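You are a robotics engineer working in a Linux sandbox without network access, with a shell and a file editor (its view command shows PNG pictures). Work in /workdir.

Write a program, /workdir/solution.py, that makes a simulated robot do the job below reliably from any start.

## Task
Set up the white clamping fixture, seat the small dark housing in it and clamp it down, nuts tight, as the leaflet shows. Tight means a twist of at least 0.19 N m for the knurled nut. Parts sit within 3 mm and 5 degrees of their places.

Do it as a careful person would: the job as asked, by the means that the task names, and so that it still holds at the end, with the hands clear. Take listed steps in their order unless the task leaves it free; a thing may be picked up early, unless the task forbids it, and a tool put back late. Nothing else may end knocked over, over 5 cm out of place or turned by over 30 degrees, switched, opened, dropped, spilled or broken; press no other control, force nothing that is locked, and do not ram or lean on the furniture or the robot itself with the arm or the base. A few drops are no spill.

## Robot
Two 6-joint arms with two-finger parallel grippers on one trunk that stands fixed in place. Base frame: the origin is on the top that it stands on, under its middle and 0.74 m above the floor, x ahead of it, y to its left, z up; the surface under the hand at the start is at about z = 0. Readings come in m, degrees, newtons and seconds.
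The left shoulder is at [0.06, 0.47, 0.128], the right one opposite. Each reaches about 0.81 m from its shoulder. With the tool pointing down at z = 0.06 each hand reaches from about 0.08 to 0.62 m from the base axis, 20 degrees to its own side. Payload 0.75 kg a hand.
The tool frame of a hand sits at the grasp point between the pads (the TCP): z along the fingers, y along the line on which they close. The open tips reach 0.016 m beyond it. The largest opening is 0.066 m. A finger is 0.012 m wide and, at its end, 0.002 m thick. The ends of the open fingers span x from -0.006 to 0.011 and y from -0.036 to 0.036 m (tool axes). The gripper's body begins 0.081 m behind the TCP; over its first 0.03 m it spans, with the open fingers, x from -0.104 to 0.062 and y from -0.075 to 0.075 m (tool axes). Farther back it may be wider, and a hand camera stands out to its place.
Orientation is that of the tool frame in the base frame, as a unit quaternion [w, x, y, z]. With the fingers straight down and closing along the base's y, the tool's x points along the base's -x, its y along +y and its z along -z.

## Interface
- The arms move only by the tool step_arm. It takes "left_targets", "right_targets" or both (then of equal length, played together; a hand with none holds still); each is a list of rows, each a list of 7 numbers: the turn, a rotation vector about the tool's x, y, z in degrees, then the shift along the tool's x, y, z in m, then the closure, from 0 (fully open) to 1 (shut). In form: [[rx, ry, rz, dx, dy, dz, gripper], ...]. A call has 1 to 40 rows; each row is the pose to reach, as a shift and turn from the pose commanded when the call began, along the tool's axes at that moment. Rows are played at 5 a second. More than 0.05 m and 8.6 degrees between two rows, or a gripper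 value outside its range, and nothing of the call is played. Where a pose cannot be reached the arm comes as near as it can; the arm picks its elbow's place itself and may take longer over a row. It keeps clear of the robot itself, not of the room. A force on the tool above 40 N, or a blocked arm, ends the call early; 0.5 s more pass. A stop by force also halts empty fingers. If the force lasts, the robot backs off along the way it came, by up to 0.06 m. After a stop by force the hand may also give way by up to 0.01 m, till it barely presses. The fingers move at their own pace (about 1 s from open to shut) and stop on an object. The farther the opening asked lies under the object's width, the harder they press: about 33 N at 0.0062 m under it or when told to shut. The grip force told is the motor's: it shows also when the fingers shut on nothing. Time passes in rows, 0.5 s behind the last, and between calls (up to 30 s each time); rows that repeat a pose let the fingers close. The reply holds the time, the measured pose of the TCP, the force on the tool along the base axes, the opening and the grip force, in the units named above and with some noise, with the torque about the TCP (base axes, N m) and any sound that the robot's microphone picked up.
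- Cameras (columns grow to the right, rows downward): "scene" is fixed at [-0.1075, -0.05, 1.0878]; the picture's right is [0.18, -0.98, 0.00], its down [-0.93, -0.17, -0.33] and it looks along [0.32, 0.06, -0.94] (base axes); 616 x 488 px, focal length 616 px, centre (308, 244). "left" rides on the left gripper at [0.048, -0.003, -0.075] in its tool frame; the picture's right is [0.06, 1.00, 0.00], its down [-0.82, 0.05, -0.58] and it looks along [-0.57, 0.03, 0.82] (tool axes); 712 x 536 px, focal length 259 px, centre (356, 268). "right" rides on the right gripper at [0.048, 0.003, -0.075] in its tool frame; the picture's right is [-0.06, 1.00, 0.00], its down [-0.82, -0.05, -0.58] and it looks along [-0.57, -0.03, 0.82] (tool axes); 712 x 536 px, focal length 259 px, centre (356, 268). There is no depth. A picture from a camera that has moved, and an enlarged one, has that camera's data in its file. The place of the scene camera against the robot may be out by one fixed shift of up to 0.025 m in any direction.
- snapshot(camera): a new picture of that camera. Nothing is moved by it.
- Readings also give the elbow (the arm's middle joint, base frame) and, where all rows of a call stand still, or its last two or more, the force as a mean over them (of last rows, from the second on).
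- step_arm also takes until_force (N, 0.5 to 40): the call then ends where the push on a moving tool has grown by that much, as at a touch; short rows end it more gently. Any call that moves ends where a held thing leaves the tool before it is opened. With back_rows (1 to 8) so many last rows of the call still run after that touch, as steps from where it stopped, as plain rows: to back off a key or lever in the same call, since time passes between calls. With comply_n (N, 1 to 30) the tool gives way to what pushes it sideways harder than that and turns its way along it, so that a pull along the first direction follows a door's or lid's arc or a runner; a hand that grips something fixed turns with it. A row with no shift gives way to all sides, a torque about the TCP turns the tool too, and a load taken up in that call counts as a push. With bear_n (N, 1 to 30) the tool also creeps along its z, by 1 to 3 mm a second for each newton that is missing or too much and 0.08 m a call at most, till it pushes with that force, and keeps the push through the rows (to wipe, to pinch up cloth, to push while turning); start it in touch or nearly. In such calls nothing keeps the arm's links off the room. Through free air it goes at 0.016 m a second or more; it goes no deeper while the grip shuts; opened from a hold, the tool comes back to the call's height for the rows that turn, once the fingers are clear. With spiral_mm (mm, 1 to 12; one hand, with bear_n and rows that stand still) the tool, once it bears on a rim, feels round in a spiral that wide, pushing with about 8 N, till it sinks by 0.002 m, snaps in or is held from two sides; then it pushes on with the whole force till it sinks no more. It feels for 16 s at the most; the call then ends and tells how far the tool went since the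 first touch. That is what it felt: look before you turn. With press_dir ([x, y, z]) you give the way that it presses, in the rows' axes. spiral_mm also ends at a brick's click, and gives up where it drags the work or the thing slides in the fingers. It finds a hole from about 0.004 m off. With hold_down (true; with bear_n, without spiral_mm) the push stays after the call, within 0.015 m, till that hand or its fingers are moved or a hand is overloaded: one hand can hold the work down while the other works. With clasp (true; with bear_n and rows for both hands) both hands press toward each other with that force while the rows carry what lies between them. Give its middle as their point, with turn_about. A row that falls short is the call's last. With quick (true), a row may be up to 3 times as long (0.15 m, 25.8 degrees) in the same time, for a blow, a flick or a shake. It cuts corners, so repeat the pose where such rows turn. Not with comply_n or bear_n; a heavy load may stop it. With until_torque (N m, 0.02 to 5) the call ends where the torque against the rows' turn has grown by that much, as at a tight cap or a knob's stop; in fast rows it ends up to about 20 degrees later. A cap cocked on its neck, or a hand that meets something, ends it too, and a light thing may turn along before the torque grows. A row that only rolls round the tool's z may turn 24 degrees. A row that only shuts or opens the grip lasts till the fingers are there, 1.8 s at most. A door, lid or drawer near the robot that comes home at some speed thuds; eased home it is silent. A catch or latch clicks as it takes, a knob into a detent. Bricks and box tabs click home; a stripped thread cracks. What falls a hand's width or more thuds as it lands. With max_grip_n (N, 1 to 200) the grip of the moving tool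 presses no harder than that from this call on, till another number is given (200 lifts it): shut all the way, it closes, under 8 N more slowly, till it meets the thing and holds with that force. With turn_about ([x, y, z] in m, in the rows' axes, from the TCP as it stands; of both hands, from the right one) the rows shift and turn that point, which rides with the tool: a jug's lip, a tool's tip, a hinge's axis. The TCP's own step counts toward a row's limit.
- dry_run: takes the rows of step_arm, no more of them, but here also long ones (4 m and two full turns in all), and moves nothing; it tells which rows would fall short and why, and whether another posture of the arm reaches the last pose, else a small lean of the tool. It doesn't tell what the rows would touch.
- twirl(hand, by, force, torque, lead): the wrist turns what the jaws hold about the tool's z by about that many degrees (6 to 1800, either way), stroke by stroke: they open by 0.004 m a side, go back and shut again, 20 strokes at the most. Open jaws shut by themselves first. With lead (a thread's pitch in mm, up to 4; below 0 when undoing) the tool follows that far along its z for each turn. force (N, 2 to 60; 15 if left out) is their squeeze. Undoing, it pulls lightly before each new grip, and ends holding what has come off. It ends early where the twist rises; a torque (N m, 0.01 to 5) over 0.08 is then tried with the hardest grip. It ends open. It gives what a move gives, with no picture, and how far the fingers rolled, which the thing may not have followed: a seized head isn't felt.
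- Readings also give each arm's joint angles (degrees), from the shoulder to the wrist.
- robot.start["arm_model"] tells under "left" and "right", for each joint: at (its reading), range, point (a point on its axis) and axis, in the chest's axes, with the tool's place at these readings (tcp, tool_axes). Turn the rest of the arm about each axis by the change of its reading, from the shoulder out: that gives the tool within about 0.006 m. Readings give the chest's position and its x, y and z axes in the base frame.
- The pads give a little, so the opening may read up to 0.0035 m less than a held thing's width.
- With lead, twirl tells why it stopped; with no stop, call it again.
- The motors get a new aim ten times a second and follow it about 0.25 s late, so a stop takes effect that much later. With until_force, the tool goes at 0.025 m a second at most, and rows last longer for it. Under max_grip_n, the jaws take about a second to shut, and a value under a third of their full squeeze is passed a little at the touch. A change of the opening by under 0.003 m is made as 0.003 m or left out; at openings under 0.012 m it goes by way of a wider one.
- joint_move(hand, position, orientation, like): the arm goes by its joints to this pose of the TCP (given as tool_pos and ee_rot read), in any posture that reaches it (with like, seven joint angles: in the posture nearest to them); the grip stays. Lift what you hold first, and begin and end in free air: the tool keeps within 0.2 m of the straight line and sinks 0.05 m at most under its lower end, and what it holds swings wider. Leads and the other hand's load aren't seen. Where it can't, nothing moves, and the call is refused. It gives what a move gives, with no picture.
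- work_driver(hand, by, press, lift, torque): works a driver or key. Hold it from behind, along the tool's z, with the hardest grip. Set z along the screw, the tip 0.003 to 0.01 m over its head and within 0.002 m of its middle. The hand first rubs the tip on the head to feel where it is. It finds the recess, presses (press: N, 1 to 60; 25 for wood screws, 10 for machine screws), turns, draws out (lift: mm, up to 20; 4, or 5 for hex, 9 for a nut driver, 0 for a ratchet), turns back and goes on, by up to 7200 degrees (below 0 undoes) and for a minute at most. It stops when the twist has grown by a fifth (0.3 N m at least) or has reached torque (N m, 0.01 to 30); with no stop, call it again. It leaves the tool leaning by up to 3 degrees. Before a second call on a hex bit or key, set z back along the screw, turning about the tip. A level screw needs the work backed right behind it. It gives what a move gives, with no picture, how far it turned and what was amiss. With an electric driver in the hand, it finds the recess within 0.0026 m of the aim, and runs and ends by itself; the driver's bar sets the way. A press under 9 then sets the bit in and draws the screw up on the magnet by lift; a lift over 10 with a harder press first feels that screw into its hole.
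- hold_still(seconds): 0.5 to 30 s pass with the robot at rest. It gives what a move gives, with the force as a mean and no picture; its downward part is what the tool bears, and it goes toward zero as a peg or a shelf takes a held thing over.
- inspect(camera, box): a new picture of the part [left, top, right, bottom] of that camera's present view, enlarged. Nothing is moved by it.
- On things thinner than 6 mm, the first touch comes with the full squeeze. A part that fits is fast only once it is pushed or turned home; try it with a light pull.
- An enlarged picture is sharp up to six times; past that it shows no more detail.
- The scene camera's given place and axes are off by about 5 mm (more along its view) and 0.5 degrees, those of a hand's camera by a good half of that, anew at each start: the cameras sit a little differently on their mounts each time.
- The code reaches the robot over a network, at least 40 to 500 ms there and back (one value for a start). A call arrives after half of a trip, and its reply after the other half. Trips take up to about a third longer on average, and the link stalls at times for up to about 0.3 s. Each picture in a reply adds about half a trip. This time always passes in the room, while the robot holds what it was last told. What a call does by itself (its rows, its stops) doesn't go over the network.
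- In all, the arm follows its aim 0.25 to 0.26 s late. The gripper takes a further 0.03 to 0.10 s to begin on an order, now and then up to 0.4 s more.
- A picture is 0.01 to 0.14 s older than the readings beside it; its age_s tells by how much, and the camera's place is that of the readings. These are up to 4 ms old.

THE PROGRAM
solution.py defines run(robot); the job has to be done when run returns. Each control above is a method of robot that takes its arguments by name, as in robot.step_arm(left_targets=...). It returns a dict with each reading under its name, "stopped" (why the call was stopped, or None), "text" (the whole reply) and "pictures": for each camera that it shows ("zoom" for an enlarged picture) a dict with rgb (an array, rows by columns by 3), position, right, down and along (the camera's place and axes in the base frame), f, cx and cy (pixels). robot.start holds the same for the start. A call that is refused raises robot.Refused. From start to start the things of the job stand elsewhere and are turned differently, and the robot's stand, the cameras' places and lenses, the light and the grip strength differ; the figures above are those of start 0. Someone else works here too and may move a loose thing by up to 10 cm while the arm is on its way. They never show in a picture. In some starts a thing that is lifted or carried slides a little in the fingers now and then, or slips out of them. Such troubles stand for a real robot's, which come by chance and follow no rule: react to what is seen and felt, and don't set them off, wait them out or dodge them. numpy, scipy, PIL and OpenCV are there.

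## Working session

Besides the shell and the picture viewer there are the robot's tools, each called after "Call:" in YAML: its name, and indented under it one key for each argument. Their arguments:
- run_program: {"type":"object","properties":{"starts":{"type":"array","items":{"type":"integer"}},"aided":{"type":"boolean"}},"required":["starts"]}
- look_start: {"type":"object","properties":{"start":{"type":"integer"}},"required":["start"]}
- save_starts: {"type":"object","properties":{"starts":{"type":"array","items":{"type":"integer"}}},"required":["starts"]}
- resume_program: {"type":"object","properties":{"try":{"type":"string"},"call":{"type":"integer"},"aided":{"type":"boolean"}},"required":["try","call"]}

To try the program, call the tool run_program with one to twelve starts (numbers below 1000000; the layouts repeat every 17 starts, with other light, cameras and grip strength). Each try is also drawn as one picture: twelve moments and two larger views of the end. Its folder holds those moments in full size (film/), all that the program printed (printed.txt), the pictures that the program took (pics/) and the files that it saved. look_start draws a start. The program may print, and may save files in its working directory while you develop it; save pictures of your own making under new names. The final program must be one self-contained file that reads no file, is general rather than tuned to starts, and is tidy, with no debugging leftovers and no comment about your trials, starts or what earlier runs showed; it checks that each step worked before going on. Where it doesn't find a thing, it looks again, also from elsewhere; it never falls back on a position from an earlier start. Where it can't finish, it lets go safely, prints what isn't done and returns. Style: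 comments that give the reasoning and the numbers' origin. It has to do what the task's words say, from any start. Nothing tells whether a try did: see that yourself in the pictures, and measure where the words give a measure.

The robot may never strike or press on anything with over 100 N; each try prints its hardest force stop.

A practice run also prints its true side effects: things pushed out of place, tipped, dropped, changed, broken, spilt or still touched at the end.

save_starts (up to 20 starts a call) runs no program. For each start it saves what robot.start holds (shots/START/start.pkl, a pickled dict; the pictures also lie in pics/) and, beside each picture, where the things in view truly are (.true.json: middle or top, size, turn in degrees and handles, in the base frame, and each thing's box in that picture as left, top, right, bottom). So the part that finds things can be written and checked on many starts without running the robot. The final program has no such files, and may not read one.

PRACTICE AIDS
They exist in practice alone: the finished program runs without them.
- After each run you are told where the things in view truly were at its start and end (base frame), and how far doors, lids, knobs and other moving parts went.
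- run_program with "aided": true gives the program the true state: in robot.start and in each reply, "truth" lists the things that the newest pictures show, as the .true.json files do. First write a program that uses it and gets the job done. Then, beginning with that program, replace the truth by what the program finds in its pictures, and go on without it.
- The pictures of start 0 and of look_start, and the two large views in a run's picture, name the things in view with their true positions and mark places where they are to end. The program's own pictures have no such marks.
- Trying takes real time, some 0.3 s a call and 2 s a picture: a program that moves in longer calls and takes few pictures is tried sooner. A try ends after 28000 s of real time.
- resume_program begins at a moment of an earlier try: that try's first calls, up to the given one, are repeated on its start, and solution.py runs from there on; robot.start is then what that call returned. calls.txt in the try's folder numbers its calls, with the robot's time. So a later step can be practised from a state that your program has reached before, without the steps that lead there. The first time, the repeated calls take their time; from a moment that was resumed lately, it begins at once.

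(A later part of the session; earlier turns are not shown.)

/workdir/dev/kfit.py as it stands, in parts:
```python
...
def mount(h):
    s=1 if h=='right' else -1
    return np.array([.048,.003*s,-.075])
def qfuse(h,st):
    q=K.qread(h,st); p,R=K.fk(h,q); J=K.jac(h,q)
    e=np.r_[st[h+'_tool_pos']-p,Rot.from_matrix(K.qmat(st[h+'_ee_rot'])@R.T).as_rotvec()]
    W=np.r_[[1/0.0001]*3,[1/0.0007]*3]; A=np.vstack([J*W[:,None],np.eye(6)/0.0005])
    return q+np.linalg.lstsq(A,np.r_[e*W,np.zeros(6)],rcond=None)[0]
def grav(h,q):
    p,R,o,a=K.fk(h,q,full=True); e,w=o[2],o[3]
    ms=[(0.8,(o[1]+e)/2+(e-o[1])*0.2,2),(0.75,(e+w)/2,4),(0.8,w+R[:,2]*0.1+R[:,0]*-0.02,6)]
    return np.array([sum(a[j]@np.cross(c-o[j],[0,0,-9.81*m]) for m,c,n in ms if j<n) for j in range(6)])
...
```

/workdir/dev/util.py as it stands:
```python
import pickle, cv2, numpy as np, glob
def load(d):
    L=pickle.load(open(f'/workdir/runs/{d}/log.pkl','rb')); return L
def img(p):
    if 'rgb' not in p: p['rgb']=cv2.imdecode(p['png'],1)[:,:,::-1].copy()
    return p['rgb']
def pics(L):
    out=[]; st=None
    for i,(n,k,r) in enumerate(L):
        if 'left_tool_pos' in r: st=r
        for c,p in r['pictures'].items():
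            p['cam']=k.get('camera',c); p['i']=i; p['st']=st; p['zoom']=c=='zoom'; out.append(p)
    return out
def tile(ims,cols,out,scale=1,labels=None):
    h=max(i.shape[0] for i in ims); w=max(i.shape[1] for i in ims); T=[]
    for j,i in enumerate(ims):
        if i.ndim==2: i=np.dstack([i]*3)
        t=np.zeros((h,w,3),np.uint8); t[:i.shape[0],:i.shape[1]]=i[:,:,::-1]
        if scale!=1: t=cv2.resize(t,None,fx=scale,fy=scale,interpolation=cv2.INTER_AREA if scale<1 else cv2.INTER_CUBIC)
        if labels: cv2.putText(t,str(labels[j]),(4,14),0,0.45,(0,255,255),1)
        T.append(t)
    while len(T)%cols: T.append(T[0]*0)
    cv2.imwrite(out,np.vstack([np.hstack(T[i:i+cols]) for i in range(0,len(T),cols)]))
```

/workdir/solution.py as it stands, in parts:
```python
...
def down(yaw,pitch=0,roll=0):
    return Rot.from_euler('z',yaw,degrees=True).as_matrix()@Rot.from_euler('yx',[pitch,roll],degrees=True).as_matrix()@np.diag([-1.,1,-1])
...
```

```bash
cd /workdir; cat > dev/servo.py <<'E'
import sys; sys.path.insert(0,'/workdir/dev')
from kfit import *
for run,h in (('005_start7','right'),('005_start13','left')):
    L=load(run); q=qfuse(h,L[0][2]); p,R=K.fk(h,q); qc=q.copy(); prev=q; n=0
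    print(run,h)
    for i,(nm,k,r) in enumerate(L):
        if nm=='step_arm' and h+'_targets' in k:
            row=np.array(k[h+'_targets'][-1]); p=p+R@row[3:6]; R=R@Rot.from_rotvec(row[:3],degrees=True).as_matrix()
            q=qfuse(h,r); qn=K.ik(h,p,R,q); 
            bad=any('reach' in a for a in r)
            if bad: p,R=K.fk(h,q); qn=q
            if n<12 or (run=='005_start7' and 17<n<60): print(i,'BAD' if bad else '','dqc',np.degrees(qn-qc).round(2),'dq',np.degrees(q-prev).round(2),'slack',np.degrees(qn-q),'tau',grav(h,q)[[1,2,4]].round(1))
            qc=qn; prev=q; n+=1
E
python3 dev/servo.py | sed 's/  */ /g'
```

```text
005_start7 right
2 dqc [-7.46 -0.59 1.32 0.13 -1.87 -7.42] dq [-6.92 -0.12 0.93 -0.01 -1.86 -6.7 ] slack [-0.54 -0.47 0.39 0.14 -0.01 -0.72] tau [2.6 3.5 0.2]
140 dqc [ 60.59 25.78 -18.72 -3.83 -17.97 60.84] dq [ 59.88 25.62 -18.31 -4.2 -17.04 59.58] slack [ 0.17 -0.3 -0.02 0.51 -0.95 0.54] tau [5.5 3.6 0.2]
143 BAD dqc [ 21.58 40.94 -56.13 -3.93 27.24 17.76] dq [ 21.75 40.64 -56.15 -3.42 26.29 18.3 ] slack [0. 0. 0. 0. 0. 0.] tau [8.5 3.1 0. ]
146 dqc [-18.81 -39.85 62.61 -7.15 -28.2 -15.93] dq [-18.62 -39.25 62.48 -6.69 -28.11 -15.2 ] slack [-0.2 -0.6 0.13 -0.46 -0.09 -0.74] tau [5.7 3.6 0.1]
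149 dqc [-0.67 -9.47 5.29 9.3 3.23 29.44] dq [-0.59 -9.91 5.54 8.79 2.92 28.49] slack [-0.27 -0.17 -0.12 0.04 0.23 0.22] tau [4.5 3.5 0.1]
152 dqc [ -2.54 28.72 -44.97 12.06 19.55 -59.15] dq [ -2.68 27.63 -43.67 12.51 19.48 -58.4 ] slack [-0.13 0.93 -1.42 -0.41 0.3 -0.54] tau [7.1 3.4 0.2]
155 dqc [ 12.67 7.54 1.86 -11.41 2.93 -21.5 ] dq [ 12.39 8.18 0.68 -11.42 3.14 -21.17] slack [ 0.16 0.3 -0.24 -0.39 0.09 -0.88] tau [7.8 3.4 0. ]
158 dqc [-11.64 -34.5 49.01 8.16 -20.08 -11.15] dq [-11.21 -33.55 48.53 7.82 -20.23 -11.42] slack [-0.26 -0.66 0.24 -0.05 0.24 -0.6 ] tau [4.8 3.5 0.1]
161 dqc [ 12.8 10.46 -17.46 -4.98 3.33 -16.75] dq [ 12.55 8.85 -15.6 -4.75 3.03 -16.21] slack [-0.02 0.96 -1.62 -0.28 0.54 -1.14] tau [5.8 3.6 0.1]
164 BAD dqc [ -2.01 34.34 -60.43 2.17 22.13 -1.84] dq [ -2.03 35.3 -62.05 1.88 22.67 -2.98] slack [0. 0. 0. 0. 0. 0.] tau [8.3 3.1 0.2]
167 dqc [ -5.64 -44.94 79.22 -9.22 -31.94 84.72] dq [ -5.91 -44.51 78.63 -8.76 -32.16 83.48] slack [ 0.28 -0.44 0.59 -0.45 0.21 1.24] tau [4.8 3.6 0.1]
170 dqc [ 3.43 28.75 -56.52 15.47 25.24 6.64] dq [ 3.11 28.1 -56.43 15.03 25.67 7.29] slack [ 0.6 0.21 0.49 -0.01 -0.22 0.59] tau [7.2 3.2 0.1]
189 dqc [ 0.41 0.76 -0.84 0.35 0.18 0.68] dq [ 0.41 0.51 -0.58 0.13 0.1 0.62] slack [ 0.49 0.54 -1.04 0.15 0.55 0.92] tau [7.5 3.5 0.1]
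191 dqc [-0.15 0.22 -0.36 0. 0.14 -0.15] dq [ 0.04 0.32 -0.55 0.07 0.11 0.08] slack [ 0.3 0.44 -0.85 0.09 0.58 0.69] tau [7.5 3.5 0.1]
192 dqc [-0.15 0.22 -0.37 0. 0.14 -0.15] dq [ 0.02 0.26 -0.38 0.01 0.17 0.01] slack [ 0.14 0.4 -0.84 0.08 0.55 0.53] tau [7.5 3.5 0.1]
193 dqc [-0.15 0.22 -0.37 0. 0.15 -0.15] dq [ 0.01 0.15 -0.31 0. 0.13 0. ] slack [-0.02 0.48 -0.91 0.08 0.57 0.39] tau [7.6 3.5 0.1]
194 dqc [-0.15 0.23 -0.37 0. 0.15 -0.15] dq [-0.02 0.34 -0.68 -0.01 0.31 -0.01] slack [-0.14 0.36 -0.6 0.08 0.41 0.25] tau [7.6 3.5 0.1]
195 dqc [ 0.15 -0.23 0.37 -0. -0.15 0.15] dq [-0.01 0.01 -0.04 -0. 0.05 -0. ] slack [ 0.01 0.13 -0.19 0.09 0.21 0.39] tau [7.6 3.5 0.1]
196 dqc [ 0.15 -0.22 0.37 -0. -0.15 0.15] dq [-0.02 -0. 0.04 0.03 -0.27 -0. ] slack [ 0.17 -0.09 0.14 0.06 0.33 0.54] tau [7.6 3.5 0.1]
197 dqc [ 0.15 -0.22 0.36 -0. -0.14 0.15] dq [ 0.01 0.01 0.16 -0.02 -0.13 0. ] slack [ 0.31 -0.32 0.35 0.07 0.31 0.69] tau [7.6 3.5 0.1]
198 dqc [ 0.15 -0.22 0.36 -0. -0.14 0.15] dq [-0. -0.03 0.58 0.02 -0.21 0. ] slack [ 0.46 -0.5 0.13 0.05 0.38 0.84] tau [7.6 3.5 0.1]
199 dqc [ 0.15 -0.22 0.36 -0. -0.14 0.15] dq [ 0.07 -0.01 0.18 0.07 -0.06 0.2 ] slack [ 0.53 -0.71 0.3 -0.02 0.3 0.79] tau [7.6 3.5 0.1]
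200 dqc [ 0.15 -0.22 0.35 -0. -0.14 0.15] dq [ 0.1 -0.06 0.56 0.03 -0.12 0.14] slack [ 0.58 -0.86 0.1 -0.05 0.28 0.79] tau [7.6 3.5 0.1]
201 dqc [ 0.15 -0.21 0.35 -0. -0.14 0.15] dq [ 0.15 -0.13 0.6 -0. -0.36 0.18] slack [ 0.57 -0.94 -0.15 -0.05 0.51 0.76] tau [7.6 3.5 0.1]
202 dqc [ 0.15 -0.21 0.35 -0. -0.14 0.15] dq [ 0.14 -0.27 0.41 0.01 -0.12 0.11] slack [ 0.58 -0.89 -0.21 -0.06 0.49 0.79] tau [7.5 3.5 0.1]
203 dqc [-0.15 0.21 -0.35 0. 0.14 -0.15] dq [ 0.05 -0.01 0.01 -0.02 0.01 0.08] slack [ 0.38 -0.67 -0.57 -0.04 0.61 0.56] tau [7.5 3.5 0.1]
204 dqc [-0.15 0.21 -0.35 0. 0.14 -0.15] dq [ 0.01 -0.02 -0. -0. 0.01 -0.03] slack [ 0.22 -0.44 -0.92 -0.04 0.74 0.45] tau [7.5 3.5 0.1]
205 dqc [-0.15 0.22 -0.36 0. 0.14 -0.15] dq [-0.01 -0. -0.04 0.01 0.17 -0. ] slack [ 0.08 -0.22 -1.23 -0.05 0.71 0.3 ] tau [7.5 3.5 0.1]
206 dqc [-0.15 0.22 -0.36 0. 0.14 -0.15] dq [ 0.01 0.02 -0.6 -0.02 0.28 0. ] slack [-0.07 -0.02 -1. -0.03 0.57 0.15] tau [7.5 3.5 0.1]
207 dqc [ 0.09 0.34 -0.57 -0. 0.23 0.09] dq [ 0.02 0.01 -0.44 0.02 0.16 0.01] slack [ 0. 0.31 -1.13 -0.04 0.64 0.24] tau [7.5 3.5 0.1]
208 dqc [ 0.09 0.35 -0.58 -0. 0.23 0.09] dq [-0.01 0.3 -1.01 -0.02 0.47 0.03] slack [ 0.11 0.36 -0.69 -0.02 0.4 0.3 ] tau [7.6 3.5 0.1]
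209 dqc [ 0.09 0.35 -0.58 -0. 0.23 0.09] dq [ 0.01 0.21 -0.33 0. 0.07 0. ] slack [ 0.19 0.49 -0.94 -0.03 0.56 0.39] tau [7.6 3.5 0.1]
210 dqc [ 0.09 0.35 -0.59 -0. 0.24 0.09] dq [-0.01 0.36 -0.62 -0. 0.29 -0. ] slack [ 0.29 0.49 -0.92 -0.02 0.5 0.48] tau [7.6 3.5 0.1]
211 dqc [-0.09 -0.35 0.59 0. -0.24 -0.09] dq [-0.02 0.08 -0.06 0.09 0.01 -0.04] slack [ 0.22 0.06 -0.26 -0.11 0.26 0.43] tau [7.6 3.5 0.1]
212 dqc [-0.09 -0.35 0.58 0. -0.23 -0.09] dq [ 0.02 -0.02 0.08 -0.01 -0.21 0.01] slack [ 0.1 -0.27 0.24 -0.11 0.24 0.33] tau [7.6 3.5 0.1]
213 dqc [-0.09 -0.35 0.57 0. -0.23 -0.09] dq [-0.02 0.01 0.34 0.01 -0.17 -0.01] slack [ 0.03 -0.63 0.47 -0.11 0.18 0.24] tau [7.6 3.5 0.1]
214 dqc [-0.09 -0.34 0.57 0. -0.22 -0.09] dq [-0.01 -0.02 0.43 -0.01 -0.16 -0. ] slack [-0.05 -0.95 0.61 -0.1 0.11 0.16] tau [7.6 3.5 0.1]
215 dqc [-0.09 -0.34 0.56 0. -0.22 -0.09] dq [-0. -0.08 0.77 0.03 -0.33 -0.1 ] slack [-0.15 -1.21 0.4 -0.12 0.22 0.17] tau [7.6 3.5 0.1]
216 dqc [-0.09 -0.34 0.56 0. -0.22 -0.09] dq [-0.1 -0.24 0.37 0. -0.14 -0.06] slack [-0.14 -1.31 0.59 -0.13 0.14 0.13] tau [7.6 3.5 0.1]
217 dqc [-0.1 -0.33 0.55 0. -0.21 -0.1 ] dq [-0.06 -0.45 0.69 0.01 -0.27 -0.09] slack [-0.18 -1.2 0.44 -0.14 0.2 0.12] tau [7.6 3.5 0.1]
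218 dqc [-0.1 -0.33 0.54 0. -0.21 -0.1 ] dq [-0.03 -0.35 0.63 -0.04 -0.2 -0.05] slack [-0.24 -1.17 0.35 -0.1 0.18 0.08] tau [7.5 3.5 0.1]
219 dqc [ 0.1 0.33 -0.54 -0. 0.21 0.1 ] dq [-0.07 -0.07 0.1 0.02 -0.02 -0.05] slack [-0.08 -0.77 -0.28 -0.12 0.42 0.22] tau [7.5 3.5 0.1]
220 dqc [ 0.1 0.33 -0.55 -0. 0.21 0.1 ] dq [-0.02 -0.03 -0. -0.01 0.1 -0.01] slack [ 0.03 -0.41 -0.83 -0.11 0.53 0.32] tau [7.5 3.5 0.1]
221 dqc [ 0.1 0.34 -0.55 -0. 0.22 0.09] dq [ 0.01 0.01 -0.68 -0.01 0.36 0. ] slack [ 0.12 -0.08 -0.71 -0.1 0.39 0.42] tau [7.5 3.5 0.1]
222 dqc [ 0.09 0.34 -0.56 -0. 0.22 0.09] dq [-0.01 0.02 -0.39 0.03 0.08 -0. ] slack [ 0.23 0.24 -0.88 -0.13 0.53 0.51] tau [7.5 3.5 0.1]
223 dqc [ 0. 0.05 -0.37 -0. 0.32 0. ] dq [ 0.02 0.01 -0.41 -0.03 0.37 0. ] slack [ 0.21 0.28 -0.84 -0.1 0.49 0.51] tau [7.5 3.5 0.1]
224 dqc [ 0. 0.05 -0.38 -0. 0.32 -0. ] dq [ 0.01 0.12 -0.71 0.03 0.48 0.01] slack [ 0.2 0.22 -0.5 -0.13 0.33 0.5 ] tau [7.5 3.5 0.1]
225 dqc [ 0. 0.06 -0.38 -0. 0.33 0. ] dq [-0.01 0.01 -0.21 -0.02 0.25 -0. ] slack [ 0.2 0.26 -0.68 -0.11 0.4 0.51] tau [7.5 3.5 0.1]
226 dqc [ 0. 0.06 -0.39 -0. 0.33 -0. ] dq [-0.01 0.03 -0.41 0.02 0.35 -0. ] slack [ 0.22 0.29 -0.65 -0.12 0.38 0.51] tau [7.5 3.5 0.1]
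227 dqc [-0. -0.06 0.39 0. -0.33 -0. ] dq [ 0.02 0.12 -0.1 -0.02 0.01 0.07] slack [ 0.2 0.11 -0.17 -0.1 0.04 0.44] tau [7.5 3.5 0.1]
228 dqc [-0. -0.06 0.38 0. -0.33 0. ] dq [-0.01 -0.03 0. 0.03 -0.29 -0.07] slack [ 0.21 0.08 0.21 -0.14 0.01 0.51] tau [7.5 3.5 0.1]
229 dqc [-0. -0.06 0.38 0. -0.33 -0. ] dq [ 0.02 0.05 0.09 -0.04 -0.43 0. ] slack [ 0.19 -0.04 0.51 -0.1 0.1 0.5 ] tau [7.5 3.5 0.1]
230 dqc [ 0. -0.06 0.38 0. -0.32 0. ] dq [-0.01 -0.02 0.14 0.02 -0.16 -0. ] slack [ 0.2 -0.07 0.75 -0.12 -0.06 0.51] tau [7.5 3.5 0.1]
231 dqc [-0. -0.05 0.38 0. -0.32 0. ] dq [-0.01 0.02 0.4 -0. -0.42 -0. ] slack [ 0.21 -0.15 0.72 -0.11 0.04 0.51] tau [7.5 3.5 0.1]
005_start13 left
1 dqc [ 35.71 -12.8 10.5 -0.07 1.25 35.46] dq [ 35.83 -12.29 10.33 -0.25 1.19 35.13] slack [-0.12 -0.51 0.16 0.18 0.06 0.33] tau [2.6 3.5 0.2]
8 dqc [-54.17 24.83 -5.67 -8.49 -15.82 -53.51] dq [-54.09 23.81 -4.94 -7.58 -15.24 -52.76] slack [-0.2 0.5 -0.57 -0.73 -0.52 -0.42] tau [5.2 3.5 0.1]
11 dqc [-7.23 -2.95 -1.36 3.41 -7.94 -8.07] dq [-7.25 -1.67 -1.37 2.82 -8. -7.98] slack [-0.19 -0.78 -0.55 -0.14 -0.46 -0.51] tau [5.2 3.6 0.2]
14 dqc [ 0.68 31.49 -48.12 -1.68 23.59 -1.3 ] dq [ 0.04 31.08 -49.01 -1.12 23.64 -1.68] slack [ 0.45 -0.37 0.33 -0.7 -0.51 -0.13] tau [7.9 3.4 0.1]
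17 BAD dqc [ -7.06 12.16 -22.03 4.29 6.41 6.21] dq [ -6.61 11.79 -21.7 3.59 5.91 6.08] slack [0. 0. 0. 0. 0. 0.] tau [8.5 3.2 0.2]
20 BAD dqc [ 0. 0.26 -0.62 0.11 0.19 0.01] dq [ 0. 0.26 -0.62 0.11 0.19 0.01] slack [0. 0. 0. 0. 0. 0.] tau [8.5 3.2 0.2]
23 dqc [ 0.59 -24.76 47.2 11.64 -27.86 50.6 ] dq [ 0.62 -24.01 47.48 11.29 -28.13 50.31] slack [-0.03 -0.76 -0.28 0.35 0.27 0.29] tau [7.2 3.7 0.3]
26 BAD dqc [ -2.92 20.18 -38.8 -1.55 24.56 -0.14] dq [ -2.95 19.42 -39.08 -1.2 24.84 0.16] slack [0. 0. 0. 0. 0. 0.] tau [8.4 3.3 0.2]
29 BAD dqc [ 0. 3.59 -7.11 0.03 3.78 0.08] dq [ 0. 3.59 -7.11 0.03 3.78 0.08] slack [0. 0. 0. 0. 0. 0.] tau [8.5 3.2 0.2]
32 dqc [ 11.89 -41.03 63.7 -7.7 -28.67 38.35] dq [ 12.19 -40.5 64.15 -8.15 -29.47 38.73] slack [-0.3 -0.53 -0.45 0.45 0.8 -0.38] tau [5.4 3.7 0.3]
35 dqc [-15.41 30.88 -51.43 15.13 31.88 -98.62] dq [-15.5 30.75 -52.72 15.24 32.88 -98.16] slack [-0.21 -0.4 0.85 0.33 -0.21 -0.84] tau [7.7 3.1 0.1]
38 dqc [ 18.02 -21.2 45.7 -22.7 -26.49 10.23] dq [ 17.96 -20.31 46.1 -22.53 -27.02 9.49] slack [-0.15 -1.29 0.45 0.17 0.33 -0.1 ] tau [6.4 3.6 0.1]
```

```bash
cd /workdir; cat > dev/given.py <<'E'
import sys; sys.path.insert(0,'/workdir/dev')
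from kfit import *
for run in ('005_start13','005_start11','005_start7'):
    P=pics(load(run))
    for h in ('left','right'):
        ps=[p for p in P if p['cam']==h][:18]; A=[];b=[];Rs=[]
        for p in ps:
            q=qfuse(h,p['st']); t,R=K.fk(h,q); A.append(np.c_[R,np.eye(3)]); b.append(p['position']-t); Rs.append((R,np.c_[p['right'],p['down'],p['along']]))
        x=np.linalg.lstsq(np.vstack(A),np.concatenate(b),rcond=None)[0]; r=(np.vstack(A)@x-np.concatenate(b)).reshape(-1,3)
        m0=Rot.from_matrix(Rs[0][0].T@Rs[0][1]).as_rotvec()
        f=lambda y:np.concatenate([Rot.from_matrix(Rot.from_rotvec(y[3:]).as_matrix()@R@Rot.from_rotvec(y[:3]).as_matrix()@C.T).as_rotvec() for R,C in Rs])
        s=least_squares(f,np.r_[m0,0,0,0])
        print(run,h,x*1000,r.std(0)*1000,np.degrees(s.x),np.degrees(s.fun.reshape(-1,3).std(0)))
E
python3 dev/given.py
```

```text
005_start13 left [ 47.59  -2.78 -75.32   0.19  -0.18   0.2 ] [0.07 0.12 0.11] [-28.13 -26.47  83.59   0.02   0.02  -0.08] [0.02 0.02 0.02]
005_start13 right [ 47.57   2.96 -75.51  -1.44  -0.32  -0.57] [0.12 0.14 0.14] [-26.9  -28.55  90.2    0.     0.01  -0.11] [0.02 0.02 0.03]
005_start11 left [ 47.64  -2.88 -75.23  -0.06  -0.25   0.28] [0.12 0.13 0.14] [-28.12 -26.53  83.72  -0.    -0.01   0.14] [0.03 0.02 0.03]
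005_start11 right [ 47.62   2.8  -75.27   0.33   1.44  -0.21] [0.17 0.15 0.17] [-26.88 -28.59  90.25   0.01  -0.05   0.05] [0.02 0.02 0.03]
005_start7 left [ 47.7   -3.02 -75.36   0.51   0.04   0.19] [0.16 0.17 0.31] [-28.1  -26.46  83.6    0.03  -0.05  -0.03] [0.05 0.02 0.02]
005_start7 right [ 47.65   2.94 -75.56  -1.58  -0.66  -0.6 ] [0.14 0.16 0.12] [-26.88 -28.54  90.21   0.02  -0.07  -0.05] [0.02 0.02 0.03]
```

```bash
mkdir -p /workdir/src; cd /workdir; cat > src/a_geometry.py <<'E'
import itertools

import cv2
import numpy as np
from scipy.optimize import least_squares
from scipy.spatial import ConvexHull

MM = 1e-3
DEG = np.pi / 180
X, Y, Z = np.eye(3)


class Trouble(Exception):
    """A step did not work out; the caller decides whether to try it again."""


# ---------------------------------------------------------------- geometry

def rot(vector):
    return cv2.Rodrigues(np.asarray(vector, float))[0]


def rotvec(R):
    skew = np.array([R[2, 1] - R[1, 2], R[0, 2] - R[2, 0], R[1, 0] - R[0, 1]]) / 2
    sine, cosine = np.linalg.norm(skew), (np.trace(R) - 1) / 2
    if sine < 1e-6:
        return skew if cosine > 0 else cv2.Rodrigues(np.array(R))[0].ravel()
    return skew * np.arctan2(sine, cosine) / sine


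def from_quaternion(q):
    q = np.array(q) / np.linalg.norm(q)
    return rot(unit(q[1:]) * 2 * np.arccos(np.clip(q[0], -1, 1)))


def to_quaternion(R):
    v = rotvec(R)
    half = np.linalg.norm(v) / 2
    return [float(np.cos(half)), *map(float, unit(v) * np.sin(half))]


def unit(v):
    return np.asarray(v, float) / max(np.linalg.norm(v), 1e-12)


def wrap(angle, period=2 * np.pi):
    return (angle + period / 2) % period - period / 2


def pose(R=None, p=(0, 0, 0)):
    T = np.eye(4)
    T[:3, 3] = p
    if R is not None:
        T[:3, :3] = R
    return T


def inverse(T):
    return pose(T[:3, :3].T, -T[:3, :3].T @ T[:3, 3])


def apply(T, points):
    return np.asarray(points, float) @ T[:3, :3].T + T[:3, 3]


def shifted(T, shift):
    return pose(T[:3, :3], T[:3, 3] + shift)


def raised(T, height):
    return shifted(T, height * Z)


def turned(T, vector, about):
    R = rot(vector)
    return pose(R @ T[:3, :3], about + R @ (T[:3, 3] - about))


def difference(A, B):
    """Turn and shift, in the outer frame's axes, that lead from pose B to pose A."""
    return np.r_[rotvec(A[:3, :3] @ B[:3, :3].T), A[:3, 3] - B[:3, 3]]


def nudged(T, change):
    return pose(rot(change[:3]) @ T[:3, :3], T[:3, 3] + change[3:])


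def heading(T):
    return np.arctan2(T[1, 0], T[0, 0])


def tilt(T):
    return np.arccos(np.clip(T[2, 2], -1, 1))


def pointing_down(yaw, lean=0.0):
    """Tool axes with the fingers down. The hand camera looks along yaw; lean swings the tips that way."""
    return rot(yaw * Z) @ rot((np.pi - lean) * Y)


def ring(radius, z, centre=(0, 0), n=32):
    a = np.arange(n) * 2 * np.pi / n
    return np.c_[centre[0] + radius * np.cos(a), centre[1] + radius * np.sin(a), np.full(n, z)]


def rounded_box(half_x, half_y, radius, z, centre=(0, 0), n=4):
    corners = []
    for k, (sx, sy) in enumerate([(1, 1), (-1, 1), (-1, -1), (1, -1)]):
        a = (k + np.linspace(0, 1, n)) * np.pi / 2
        corners.append(np.c_[centre[0] + sx * (half_x - radius) + radius * np.cos(a),
                             centre[1] + sy * (half_y - radius) + radius * np.sin(a), np.full(n, z)])
    return np.vstack(corners)


def lathe(profile, centre=(0, 0), n=32):
    return np.vstack([ring(r, z, centre, n) for r, z in profile])


def box(xs, ys, zs):
    return np.array(list(itertools.product(xs, ys, zs)), float)

E
cat > src/b_fit.py <<'E'

# ---------------------------------------------------------------- shapes and their fit to pictures

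class Shape:
    """A rigid thing in its own frame, given in mm.

    solids: (corners of a convex piece, contrast). rims: (closed line, side it is seen from, contrast).
    Contrast says how the edge looks from inside to outside: BRIGHT, DARK, ANY or the thing's own
    COLOUR (HOLE: that colour outside); an UNSEEN solid only hides and blocks.
    """
    BRIGHT, DARK, ANY, COLOUR, HOLE, UNSEEN = range(6)

    def __init__(self, solids, rims=(), colour=None):
        self.solids = [(corners * MM, contrast) for corners, contrast in solids]
        self.rims = [(line * MM, np.array(side, float), contrast) for line, side, contrast in rims]
        self.faces = [np.unique(ConvexHull(corners).equations.round(7), axis=0) for corners, _ in self.solids]
        self.corners = np.vstack([corners for corners, _ in self.solids])
        self.colour = colour

    def hides(self, points, eye, margin=-0.3 * MM):
        """Which lines of sight from the points to the eye (own frame) pass through a solid."""
        hidden = np.zeros(len(points), bool)
        way = eye - points
        for faces in self.faces:
            slope = way @ faces[:, :3].T
            with np.errstate(divide='ignore', invalid='ignore'):
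                reach = (margin - points @ faces[:, :3].T - faces[:, 3]) / slope
            hidden |= np.where(slope < 0, reach, 0).max(1) < np.where(slope >= 0, reach, 1).min(1, initial=1)
        return hidden

    def distance(self, points):
        """Lower bound of each point's distance (own frame); below zero inside."""
        return np.min([(points @ faces[:, :3].T + faces[:, 3]).max(1) for faces in self.faces], axis=0)

    def outlines(self, view, T):
        for corners, contrast in self.solids:
            pixels, depth = view.project(apply(T, corners))
            if contrast != Shape.UNSEEN and depth.min() > 0.01:
                order = cv2.convexHull(pixels.astype(np.float32), returnPoints=False)[:, 0]
                yield corners[order], pixels[order], contrast
        eye = apply(inverse(T), view.eye)
        for line, side, contrast in self.rims:
            pixels, depth = view.project(apply(T, line))
            if depth.min() > 0.01 and (eye - line[0]) @ side > 0:
                way = 1 if cv2.contourArea(pixels.astype(np.float32), oriented=True) > 0 else -1
                yield line[::way], pixels[::way], contrast

    def edge_points(self, view, T, spacing):
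        """Visible points on the edges: place (own frame), pixel, outward normal in the picture, contrast."""
        found = [(np.zeros((0, 3)), np.zeros((0, 2)), np.zeros(0, int))]
        for line, pixels, contrast in self.outlines(view, T):
            sides = np.roll(pixels, -1, 0) - pixels
            lengths = np.linalg.norm(sides, axis=1) + 1e-9
            run = np.r_[0, np.cumsum(lengths)]
            count = int(np.clip(run[-1] / spacing, 12, 1500))
            at = (np.arange(count) + 0.5) * run[-1] / count
            k = np.searchsorted(run, at) - 1
            share = ((at - run[k]) / lengths[k])[:, None]
            found.append((line[k] + share * (np.roll(line, -1, 0) - line)[k],
                          np.c_[sides[k, 1], -sides[k, 0]] / lengths[k, None], np.full(count, contrast)))
        points, normals, contrasts = map(np.concatenate, zip(*found))
        pixels, _ = view.project(apply(T, points))
        keep = view.shows(pixels)
        keep[keep] = ~self.hides(points[keep], apply(inverse(T), view.eye))
        return points[keep], pixels[keep], normals[keep], contrasts[keep]

    def silhouette(self, view, T):
        mask = np.zeros(view.size[::-1], np.uint8)
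        for corners, _ in self.solids:
            pixels, depth = view.project(apply(T, corners))
            if (depth > 0.01).sum() >= 3:
                hull = cv2.convexHull(np.clip(pixels[depth > 0.01], -1e4, 1e4).astype(np.float32))
                cv2.fillConvexPoly(mask, np.round(hull * 16).astype(np.int32), 1, shift=4)
        return mask


class View:
    """A picture with the pose of its camera (x right, y down, z along the view)."""

    def __init__(self, picture, T):
        self.rgb = np.asarray(picture['rgb'])
        self.smooth = cv2.GaussianBlur(self.rgb.astype(np.float32), (0, 0), 0.6)
        self.size = self.rgb.shape[1::-1]
        self.f = picture['f']
        self.centre = np.array([picture['cx'], picture['cy']]) - 0.5  # arrays count from a pixel's middle
        self.T = T
        self.blind = np.zeros(self.rgb.shape[:2], np.uint8)
        self.colours = {}

    @property
    def eye(self):
        return self.T[:3, 3]

    def project(self, points):
        local = (np.atleast_2d(points) - self.eye) @ self.T[:3, :3]
        return self.centre + self.f * local[:, :2] / np.maximum(local[:, 2:], 1e-3), local[:, 2]

    def on_level(self, pixels, z):
        """Where the lines of sight through the pixels meet the level z."""
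        flat = (np.atleast_2d(pixels) - self.centre) / self.f
        rays = np.c_[flat, np.ones(len(flat))] @ self.T[:3, :3].T
        return self.eye + rays * (z - self.eye[2]) / np.minimum(rays[:, 2:], -1e-3)

    def shows(self, pixels):
        inside = np.all((pixels > 3) & (pixels < np.array(self.size) - 4), axis=1)
        column, row = np.round(pixels[inside]).astype(int).T
        inside[inside] = self.blind[row, column] == 0
        return inside

    def ignore(self, shape, T, margin=3):
        self.blind |= cv2.dilate(shape.silhouette(self, T), np.ones((2 * margin + 1,) * 2, np.uint8))

    def find_edges(self, pixels, normals, contrasts, colour, reach):
        """For each point, the offset along its normal of the best fitting edge, and its quality (0 to 1)."""
        steps = np.arange(-reach - 2.5, reach + 2.51, 0.5)
        along = np.c_[-normals[:, 1], normals[:, 0]]
        lines = pixels[:, None] + steps[None, :, None] * normals[:, None]

        def profile(image):
            return sum(cv2.remap(image, (lines + k * along[:, None]).astype(np.float32), None, cv2.INTER_LINEAR,
                                 borderMode=cv2.BORDER_REPLICATE) for k in (-1, 0, 1)) / 3

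        values = profile(self.smooth)
        change = values[:, 4:-2] - values[:, 2:-4]
        slope = np.linalg.norm(change, axis=2)
        inner = slope[:, 1:-1]
        falls = change.sum(2)[:, 1:-1] < 0
        kind = contrasts[:, None]
        # A slope of 20 grey levels a pixel is well above the grain; stronger edges count little more.
        quality = inner / (inner + 10) * np.where(kind == Shape.BRIGHT, falls, np.where(kind == Shape.DARK, ~falls, 1))
        if colour:
            own = profile(self.colour(colour))
            leaves = own[:, :-8] - own[:, 8:]
            fits = np.where(kind == Shape.COLOUR, leaves, np.where(kind == Shape.HOLE, -leaves, 1))
            quality = quality * np.clip(0.25 + 1.5 * fits, 0.1, 1)
        quality = quality * ((inner > slope[:, :-2]) & (inner >= slope[:, 2:]))
        offsets = steps[4:-4]
        best = (quality * np.exp(-0.3 * (offsets / reach) ** 2)).argmax(1)
        rows = np.arange(len(pixels))
        before, peak, after = (slope[rows, best + k] for k in range(3))
        fine = np.clip(0.5 * (before - after) / np.minimum(before - 2 * peak + after, -1e-6), -1, 1)
        return offsets[best] + 0.5 * fine, quality[rows, best]


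class Fit:
    """A fitted pose, the share of the outline that the pictures confirm, and the pose's information matrix."""

    def __init__(self, T, support=0.0, points=0, information=None):
        self.T, self.support, self.points, self.information = T, support, points, information


def fit_shape(shape, views, guess, spread, reaches, expected=None, spacing=4):
    """Moves the shape till its edges lie on those of the pictures.

    spread: how far turn (rad) and shift (m) may differ from the expected pose, axis by axis, or a covariance.
    reaches: how many pixels to search to either side, round by round.
    """
    T = guess
    expected = guess if expected is None else expected
    spread = np.asarray(spread, float)
    stiffness = np.linalg.inv(spread) if spread.ndim == 2 else np.diag(spread ** -2.0)
    for reach in reaches:
        found = []
        for view in views:
            points, pixels, normals, contrasts = shape.edge_points(view, T, spacing)
            if len(points):
                offsets, quality = view.find_edges(pixels, normals, contrasts, shape.colour, reach)
                points = apply(T, points)
                local = (points - view.eye) @ view.T[:3, :3]
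                pull = np.c_[normals, -(normals * local[:, :2]).sum(1) / local[:, 2]] * view.f / local[:, 2:]
                pull = pull @ view.T[:3, :3].T
                found.append((np.c_[np.cross(points - T[:3, 3], pull), pull], offsets, quality))
        if sum(len(f[1]) for f in found) < 10:
            return Fit(T)
        J, offsets, quality = map(np.concatenate, zip(*found))
        back, change = difference(expected, T), np.zeros(6)
        for k in range(7):
            scale = max(reach * 0.7 ** k, reach / 4, 0.6)
            weight = quality ** 2 / (1 + ((offsets - J @ change) / scale) ** 2) ** 2
            # Neighbouring points share their errors, so each counts as a measurement good to about a pixel.
            information = J.T @ (J * weight[:, None])
            change = np.linalg.solve(information + stiffness, J.T @ (weight * offsets) + stiffness @ back)
        T = nudged(T, change)
    confirmed = (quality > 0.3) & (np.abs(offsets - J @ change) < max(1.0, reach / 2))
    return Fit(T, confirmed.mean(), len(offsets), information)

E
cat > src/d_arm.py <<'E'

# ---------------------------------------------------------------- one arm

class Arm:
    """Kinematics, calibration and motion of one arm.

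    Joint vectors are in rad, in the order waist, shoulder, elbow, roll, pitch, spin, with the left
    arm's mirrored joints counted like the right one's. Link sizes are those of arm_model.
    """
    UPPER = np.array([0.05955, 0, 0.3])
    FOREARM = 0.3
    HAND = 0.1997
    LOW = np.array([-170, -100, 19, -100, 15, -165]) * DEG   # inside the ranges; the elbow is straight at 11
    HIGH = np.array([170, 68, 160, 100, 123, 165]) * DEG
    OPENING = 0.066
    # Calibration: joint offsets, sag of shoulder and elbow per N m, turn and shift of the camera on its mount.
    SPREAD = np.r_[[2 * DEG] * 6, 0.05 * DEG, 0.2 * DEG, [0.4 * DEG] * 3, [3 * MM] * 3]

    def __init__(self, link, side):
        self.link, self.side = link, side
        self.outward = 1 if side == 'left' else -1
        self.sign = np.array([-1, 1, 1, -1, 1, -1]) if side == 'left' else np.ones(6)
        start = link.robot.start
        self.shoulder = np.round(np.array(start['arm_model'][side]['point'][1]) + start['chest position'], 3)
        self.aim = self.joints()
        self.closure = 0.0
        self.mount = inverse(self.chain(self.aim)[0]) @ camera_pose(start['pictures'][side])
        self.mount[:3, 3] = np.array([47.6, -2.9 * self.outward, -75.4]) * MM
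        self.calibration = np.zeros(len(self.SPREAD))
        # How far each joint comes to rest behind its aim, going up and going down.
        band = np.array([0.3, 0.6, 0.5, 0.3, 0.25, 0.4]) * DEG
        self.lag = np.array([band, -band])

    # -- kinematics

    def chain(self, q):
        """Tool pose, a point on each joint's axis, and the axes."""
        waist = rot(q[0] * Z)
        upper = waist @ rot(q[1] * Y)
        fore = upper @ rot(q[2] * Y)
        rolled = fore @ rot(q[3] * Z)
        tool = rolled @ rot(q[4] * Y) @ rot(q[5] * Z)
        elbow = self.shoulder + upper @ self.UPPER
        wrist = elbow + self.FOREARM * fore[:, 2]
        return (pose(tool, wrist + self.HAND * tool[:, 2]),
                np.array([self.shoulder, self.shoulder, elbow, wrist, wrist, wrist]),
                np.array([Z, waist[:, 1], waist[:, 1], fore[:, 2], rolled[:, 1], tool[:, 2]]))

    def jacobian(self, q):
        T, points, axes = self.chain(q)
        return np.vstack([axes.T, np.cross(axes, T[:3, 3] - points).T])

    def bend(self, q, calibration):
        """What the true joints differ from the readings: fixed offsets, and sag under the links' weight."""
        at_elbow = 3.5 * np.sin(q[1] + q[2])
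        at_shoulder = at_elbow + 6.2 * np.sin(q[1] + 11.2 * DEG)
        return calibration[:6] + np.array([0, at_shoulder * calibration[6], at_elbow * calibration[7], 0, 0, 0])

    def tool(self, q=None, calibration=None):
        """The true pose of the tool at the given readings, or now."""
        q = self.joints() if q is None else q
        return self.chain(q + self.bend(q, self.calibration if calibration is None else calibration))[0]

    def camera_on_tool(self, calibration=None):
        return nudged(self.mount, (self.calibration if calibration is None else calibration)[8:])

    def solve(self, T, strict=True):
        """The readings at which the tool truly has this pose (elbow up), or None if it can't."""
        wrist = T[:3, 3] - self.HAND * T[:3, 2] - self.shoulder
        upper, span = np.linalg.norm(self.UPPER), np.linalg.norm(wrist)
        crank = np.arctan2(self.UPPER[0], self.UPPER[2])
        fold = np.arccos(np.clip((span ** 2 - upper ** 2 - self.FOREARM ** 2) / (2 * upper * self.FOREARM), -1, 1))
        waist = np.arctan2(wrist[1], wrist[0])
        shoulder = (np.arctan2(np.hypot(*wrist[:2]), wrist[2]) - crank
                    - np.arctan2(self.FOREARM * np.sin(fold), upper + self.FOREARM * np.cos(fold)))
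        rest = (rot(waist * Z) @ rot((shoulder + fold + crank) * Y)).T @ T[:3, :3]
        q = np.array([waist, shoulder, fold + crank, np.arctan2(rest[1, 2], rest[0, 2]),
                      np.arccos(np.clip(rest[2, 2], -1, 1)), np.arctan2(rest[2, 1], -rest[2, 0])])
        q -= self.bend(q, self.calibration)
        if strict and (np.any(q < self.LOW) or np.any(q > self.HIGH)):
            return None
        return q

    # -- readings

    def read(self, name):
        return self.link.state[f'{self.side}_{name}']

    def joints(self):
        """The joint readings (0.1 degree steps), refined by the finer reading of the tool's place."""
        q = np.array(self.read('joint angles'))[[0, 1, 3, 4, 5, 6]] * self.sign * DEG
        told = pose(from_quaternion(self.read('ee_rot')), self.read('tool_pos'))
        weight = 1 / np.r_[[0.04 * DEG] * 3, [0.1 * MM] * 3]
        A = np.vstack([self.jacobian(q) * weight[:, None], np.eye(6) / (0.03 * DEG)])
        return q + np.linalg.lstsq(A, np.r_[difference(told, self.chain(q)[0]) * weight, np.zeros(6)], rcond=None)[0]

    @property
    def gap(self):
        return self.read('finger_gap')

    # -- motion

    def play(self, aims, closure=None, **options):
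        """Plays joint aims, one a row. Returns why it stopped, or None."""
        closures = np.broadcast_to(self.closure if closure is None else closure, len(aims))
        for first in range(0, len(aims), 40):
            origin = inverse(self.chain(self.aim)[0])
            steps = [origin @ self.chain(q)[0] for q in aims[first:first + 40]]
            rows = [[*map(float, rotvec(T[:3, :3]) / DEG), *map(float, T[:3, 3]), float(c)]
                    for T, c in zip(steps, closures[first:])]
            reply = self.link.call('step_arm', **{f'{self.side}_targets': rows}, **options)
            self.aim, self.closure = aims[first + len(rows) - 1], rows[-1][6]
            short = [text for key, text in reply.items() if key.startswith(f'{self.side} hand')]
            if reply['stopped'] or short:
                self.aim = self.joints()
                return reply['stopped'] or str(short[0])
        return None

    def pace(self, path, step, turn):
        """Resamples a joint path into rows of at most this length and turn, slowing toward both ends."""
        poses = [self.chain(q)[0] for q in path]
        moves = [difference(b, a) for a, b in zip(poses, poses[1:])]
        cost = [max(np.linalg.norm(m[3:]) / step, np.linalg.norm(m[:3]) / turn) + 1e-9 for m in moves]
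        run = np.r_[0, np.cumsum(cost)]
        speeds = np.ones(1)
        while speeds.sum() < run[-1]:
            k = np.arange(len(speeds) + 1)
            speeds = np.minimum(1, np.minimum(0.5 * (k + 1), 0.15 * 2.0 ** np.minimum(k[::-1], 5)))
        at = np.cumsum(speeds) / speeds.sum() * run[-1]
        return np.array([np.interp(at, run, joint) for joint in np.array(path).T]).T

    def follow(self, path, step=0.04, turn=7 * DEG, closure=None, rest=0, **options):
        """Moves through these joint readings. Each aim leads by the joint's friction lag."""
        now = self.joints()
        rows = self.pace([now, *path], step, turn)
        way, anchor, aims = np.zeros(6), now, []
        lead = self.aim - now
        for q in rows:
            moving = np.abs(q - anchor) > 0.04 * DEG
            way = np.where(moving, np.sign(q - anchor), way)
            anchor = np.where(moving, q, anchor)
            lead = np.where(way > 0, self.lag[0], np.where(way < 0, self.lag[1], lead))
            aims.append(np.clip(q + lead, self.LOW - 3 * DEG, self.HIGH + 2 * DEG))
        return self.play(aims + aims[-1:] * rest, closure, **options)

    def straight(self, T, start=None):
        """Joint readings along the straight line to a pose."""
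        start = self.tool() if start is None else start
        move = difference(T, start)
        count = 1 + int(max(np.linalg.norm(move[3:]) / 0.01, np.linalg.norm(move[:3]) / (3 * DEG)))
        return [self.solve(nudged(start, move * k / count), strict=False) for k in range(1, count + 1)]

    def swing(self, q, start=None):
        """Joint readings along the straight line in joint space."""
        start = self.joints() if start is None else start
        return list(np.linspace(start, q, 2 + int(np.abs(q - start).max() / (2 * DEG)))[1:])


def camera_pose(picture):
    left, _, right = np.linalg.svd(np.c_[picture['right'], picture['down'], picture['along']])
    return pose(left @ right, picture['position'])


class Link:
    """The connection to the robot; keeps the newest readings."""

    def __init__(self, robot):
        self.robot, self.state = robot, robot.start

    def call(self, name, **arguments):
        reply = getattr(self.robot, name)(**arguments)
        if 'left_tool_pos' in reply:
            self.state = reply
        return reply

    def picture(self, camera, box=None):
        if box is None:
            return self.call('snapshot', camera=camera)['pictures'][camera]
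        return self.call('inspect', camera=camera, box=[int(round(v)) for v in box])['pictures']['zoom']

E
cat > dev/harness.py <<'E'

# ---- dev harness (not part of the final program)
import pickle, time, traceback
LOG=[]
def note(kind,**k): LOG.append(('note:'+kind,k,{'pictures':{}}))
def _strip(r):
    r=dict(r); P={}
    for c,p in r.get('pictures',{}).items():
        p=dict(p); p['png']=cv2.imencode('.png',np.asarray(p.pop('rgb'))[:,:,::-1],[cv2.IMWRITE_PNG_COMPRESSION,1])[1]; P[c]=p
    r['pictures']=P; return r
_f=open('log.pk','wb')
def _dump():
    while LOG: pickle.dump(LOG.pop(0),_f)
    _f.flush()
_call=Link.call
NCALL=[0]
def _logged(self,name,**a):
    if NCALL[0]==0: LOG.append(('start',{},_strip(self.robot.start)))
    r=_call(self,name,**a); NCALL[0]+=1; s=_strip(r); s['n']=NCALL[0]; LOG.append((name,a,s)); _dump(); return r
Link.call=_logged
E
cat >> dev/util.py <<'E'
def load(d):
    import os
    if os.path.exists(f'/workdir/runs/{d}/log.pkl'): return pickle.load(open(f'/workdir/runs/{d}/log.pkl','rb'))
    L=[]
    with open(f'/workdir/runs/{d}/log.pk','rb') as f:
        while True:
            try: L.append(pickle.load(f))
            except (EOFError,pickle.UnpicklingError): return L
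E
cat > dev/exp1.py <<'E'
def fixture_shape():
    S=Shape
    so=[(np.vstack([rounded_box(70,175,8,z,(0,-49)) for z in (0,15.5)]),S.UNSEEN)]
    for sx in (-1,1):
        for y in (-212,114): so.append((lathe([(3.5,16),(3.5,18.6)],(58*sx,y),16),S.DARK))
    for sy in (-1,1):
        so.append((box((-40,40),(sy*78-8.7,sy*78+8.7),(16,85)),S.ANY))
        for sx in (-1,1): so.append((lathe([(3.8,85),(3.8,158.8),(3,159.6)],(29*sx,78*sy),16),S.ANY))
    return Shape(so,[(rounded_box(70.2,175.2,8,16,(0,-49)),Z,S.BRIGHT),(ring(9.9,16,(-8.5,-8.2)),Z,S.DARK)])
FING=np.array([[0,200],[255,185],[285,190],[285,235],[200,536],[0,536]]),np.array([[712,225],[445,195],[418,200],[418,240],[490,536],[712,536]])
def run(robot):
    link=Link(robot); A={s:Arm(link,s) for s in ('left','right')}
    truth=robot.start['truth']; T={t['name']:t for t in truth}
    F=np.array(T['nose pad']['centre'])+[-0.07,-0.257,-0.024]; fix=fixture_shape(); TF=pose(None,F)
    def go(a,T,**k):
        q=a.solve(T)
        if q is None: print('unreach',T[:3,3].round(3)); return False
        e=a.follow(a.swing(q),**k)
        if e: print('stop',e)
        return True
    def line(a,T,**k):
        if a.solve(T) is None: print('unreach',T[:3,3].round(3)); return False
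        e=a.follow(a.straight(T),**k)
        if e: print('stop',e)
        return True
    park=lambda a: go(a,pose(pointing_down(0),[0.3,0.5*a.outward,0.3]))
    for a in A.values(): park(a)
    def zoomat(a,p,size):
        v=View(dict(rgb=np.zeros((536,712,3),np.uint8),f=259.1,cx=356,cy=268),a.tool()@a.camera_on_tool())
        (u,),(z,)=v.project(p); w=np.clip(size/z*259.1,712/6,712)/2; h=w*536/712; u=np.clip(u,[w,h],[712-w,536-h])
        note('cam',T=v.T,tool=a.tool(),q=a.joints(),side=a.side,p=p)
        return link.picture(a.side,[u[0]-w,u[1]-h,u[0]+w,u[1]+h])
    for a in A.values():
        obs=[]
        for dx,dy,z,yaw,lean in [(-.06,.05,.27,0,-10),(-.14,.2,.25,-40,0),(-.03,.12,.21,-90,-5),(-.15,.0,.21,10,5),(-.25,.12,.13,-20,20),(-.02,.05,.24,45,-15),(-.15,.3,.12,-60,15),(-.03,.08,.2,0,0)]:
            c=F+[0,-0.03,0]; s=a.outward
            for k in range(10):
                Tt=pose(pointing_down(yaw*s*DEG,lean*DEG),c+[dx-0.006*k,(dy+0.015*k)*s,z])
                if a.solve(Tt) is not None: break
            line(a,pose(a.tool()[:3,:3],np.r_[a.tool()[:2,3],max(a.tool()[2,3],0.2)])); go(a,raised(Tt,max(0,0.2-z))); line(a,Tt,rest=2)
            v=View(link.picture(a.side),a.tool()@a.camera_on_tool())
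            for f in FING: cv2.fillPoly(v.blind,[f],1)
            sp=[.05]*3+[.02]*3
            if obs: fits=[fit_shape(fix,[v],TF,sp,(16,12,8,5,3,2))]
            else: fits=[fit_shape(fix,[v],shifted(TF,[i,j,0]),sp,(24,16,12,8,5,3,2)) for i in (-.015,0,.015) for j in (-.015,0,.015)]
            f=max(fits,key=lambda f:f.support); print(a.side,round(f.support,2),f.points,(difference(f.T,TF)/np.r_[[DEG]*3,[MM]*3]).round(1))
            if f.support<0.4: continue
            obs.append((a.joints(),inverse(v.T)@f.T))
            def res(x):
                return np.concatenate([difference(a.tool(q,x)@a.camera_on_tool(x)@C,TF)/np.r_[[.15*DEG]*3,[.5*MM]*3] for q,C in obs]+[x/Arm.SPREAD])
            s=least_squares(res,a.calibration,x_scale=Arm.SPREAD,loss='soft_l1'); a.calibration=s.x
        print(a.side,(a.calibration/np.r_[[DEG]*11,[MM]*3]).round(2),s.cost); note('cal',side=a.side,x=a.calibration,obs=obs,F=F)
        # close-ups of studs
        for sx in (-1,1):
            p=F+[0.029*sx,0.078*a.outward,0.16]
            for yaw in (0,-60):
                if line(a,pose(pointing_down(yaw*a.outward*DEG,8*DEG),p+[0,0,0.035]),rest=1):
                    zoomat(a,p,1); zoomat(a,p-[0,0,0.01],0.06)
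        # friction ramps
        for P in ([0.3,0.12*a.outward,0.21],[0.25,0.35*a.outward,0.08]):
            line(a,raised(a.tool(),0.01)); go(a,pose(pointing_down(0),P[:2]+[0.22])); line(a,pose(pointing_down(0),P))
            q0=a.aim.copy()
            for k in list(range(1,8))+list(range(6,-8,-1))+list(range(-6,8)):
                a.play([q0+k*0.2*DEG*np.array([1,1,-1,1,1,1])]); note('ramp',side=a.side,aim=a.aim,q=a.joints())
        # fingers
        line(a,pose(pointing_down(0),[0.25,0.35*a.outward,0.1]))
        for c in (1,0.6,0):
            a.play([a.aim]*3,c); zoomat(a,a.tool()[:3,3],1); zoomat(a,apply(a.tool(),[0,0,0.01]),0.05 if c else 0.09)
        line(a,raised(a.tool(),0.12))
        seen=set()
        for t in truth:
            p=np.array(t['centre']); n=t['name']
            if (p[1]>0)!=(a.side=='left') or n in seen: continue
            seen.add(n); big='housing' in n
            out=np.arctan2(p[1]-a.shoulder[1],p[0]-a.shoulder[0])
            views=[(0,-12),(-60,5),(60,5),(120,-10),(-120,-10),(0,20)]
            for dy,lean in views:
                R=pointing_down(out+dy*DEG,lean*DEG); h=0.14 if big or (p[0]>0.27 and abs(p[1]-F[1])<0.22) else 0.06
                Tt=pose(R,p-R[:,2]*h)
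                if a.solve(Tt) is None or Tt[0,3]>0.43 or np.hypot(*Tt[:2,3])<0.14: continue
                Th=a.tool()
                if np.linalg.norm(Th[:2,3]-Tt[:2,3])>0.1:
                    line(a,raised(Th,max(0,0.2-Th[2,3]))); go(a,raised(Tt,max(0,0.2-Tt[2,3])))
                go(a,Tt,rest=1); note('thing',t=t); zoomat(a,p,max(t['size'])*1.5+0.01)
        line(a,raised(a.tool(),max(0,0.22-a.tool()[2,3]))); park(a)
    _dump()
E
cat src/a_geometry.py src/b_fit.py src/d_arm.py dev/harness.py dev/exp1.py > solution.py; python3 -c "
import sys; sys.path.insert(0,'.'); import os; os.chdir('tmp'); sys.path.insert(0,'..')
import solution as S, pickle, numpy as np
class R: start=pickle.load(open('../shots/0/start.pkl','rb'))
R.start['pictures']={c:R.start[c] for c in ('left','right','scene')} if 'pictures' not in R.start else R.start['pictures']
l=S.Link(R)
for s in ('left','right'):
    a=S.Arm(l,s); print(a.shoulder,np.degrees(a.joints()),np.degrees(a.solve(a.tool())),a.mount.round(3))
    print(a.pace([a.joints()]+a.straight(S.raised(a.tool(),-0.2)),0.04,0.1).shape)
"
```

```text
[0.06  0.47  0.128] [-6.05153305e+01  2.02310707e+01  5.05303636e+01 -6.16925513e-02
  1.10627285e+02 -6.01976855e+01] [-6.05153305e+01  2.02310707e+01  5.05303636e+01 -6.16925513e-02
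  1.10627285e+02 -6.01976855e+01] [[ 0.058 -0.816 -0.576  0.048]
 [ 0.998  0.048  0.032 -0.003]
 [ 0.002 -0.577  0.817 -0.075]
 [ 0.     0.     0.     1.   ]]
(8, 6)
[ 0.06  -0.47   0.128] [ 50.19391923   8.32589174  67.71963756   0.10961419 105.2142933
  49.93321873] [ 50.19391923   8.32589174  67.71963756   0.10961419 105.2142933
  49.93321873] [[-0.063 -0.815 -0.575  0.048]
 [ 0.998 -0.051 -0.037  0.003]
 [ 0.    -0.576  0.817 -0.075]
 [ 0.     0.     0.     1.   ]]
(8, 6)
```

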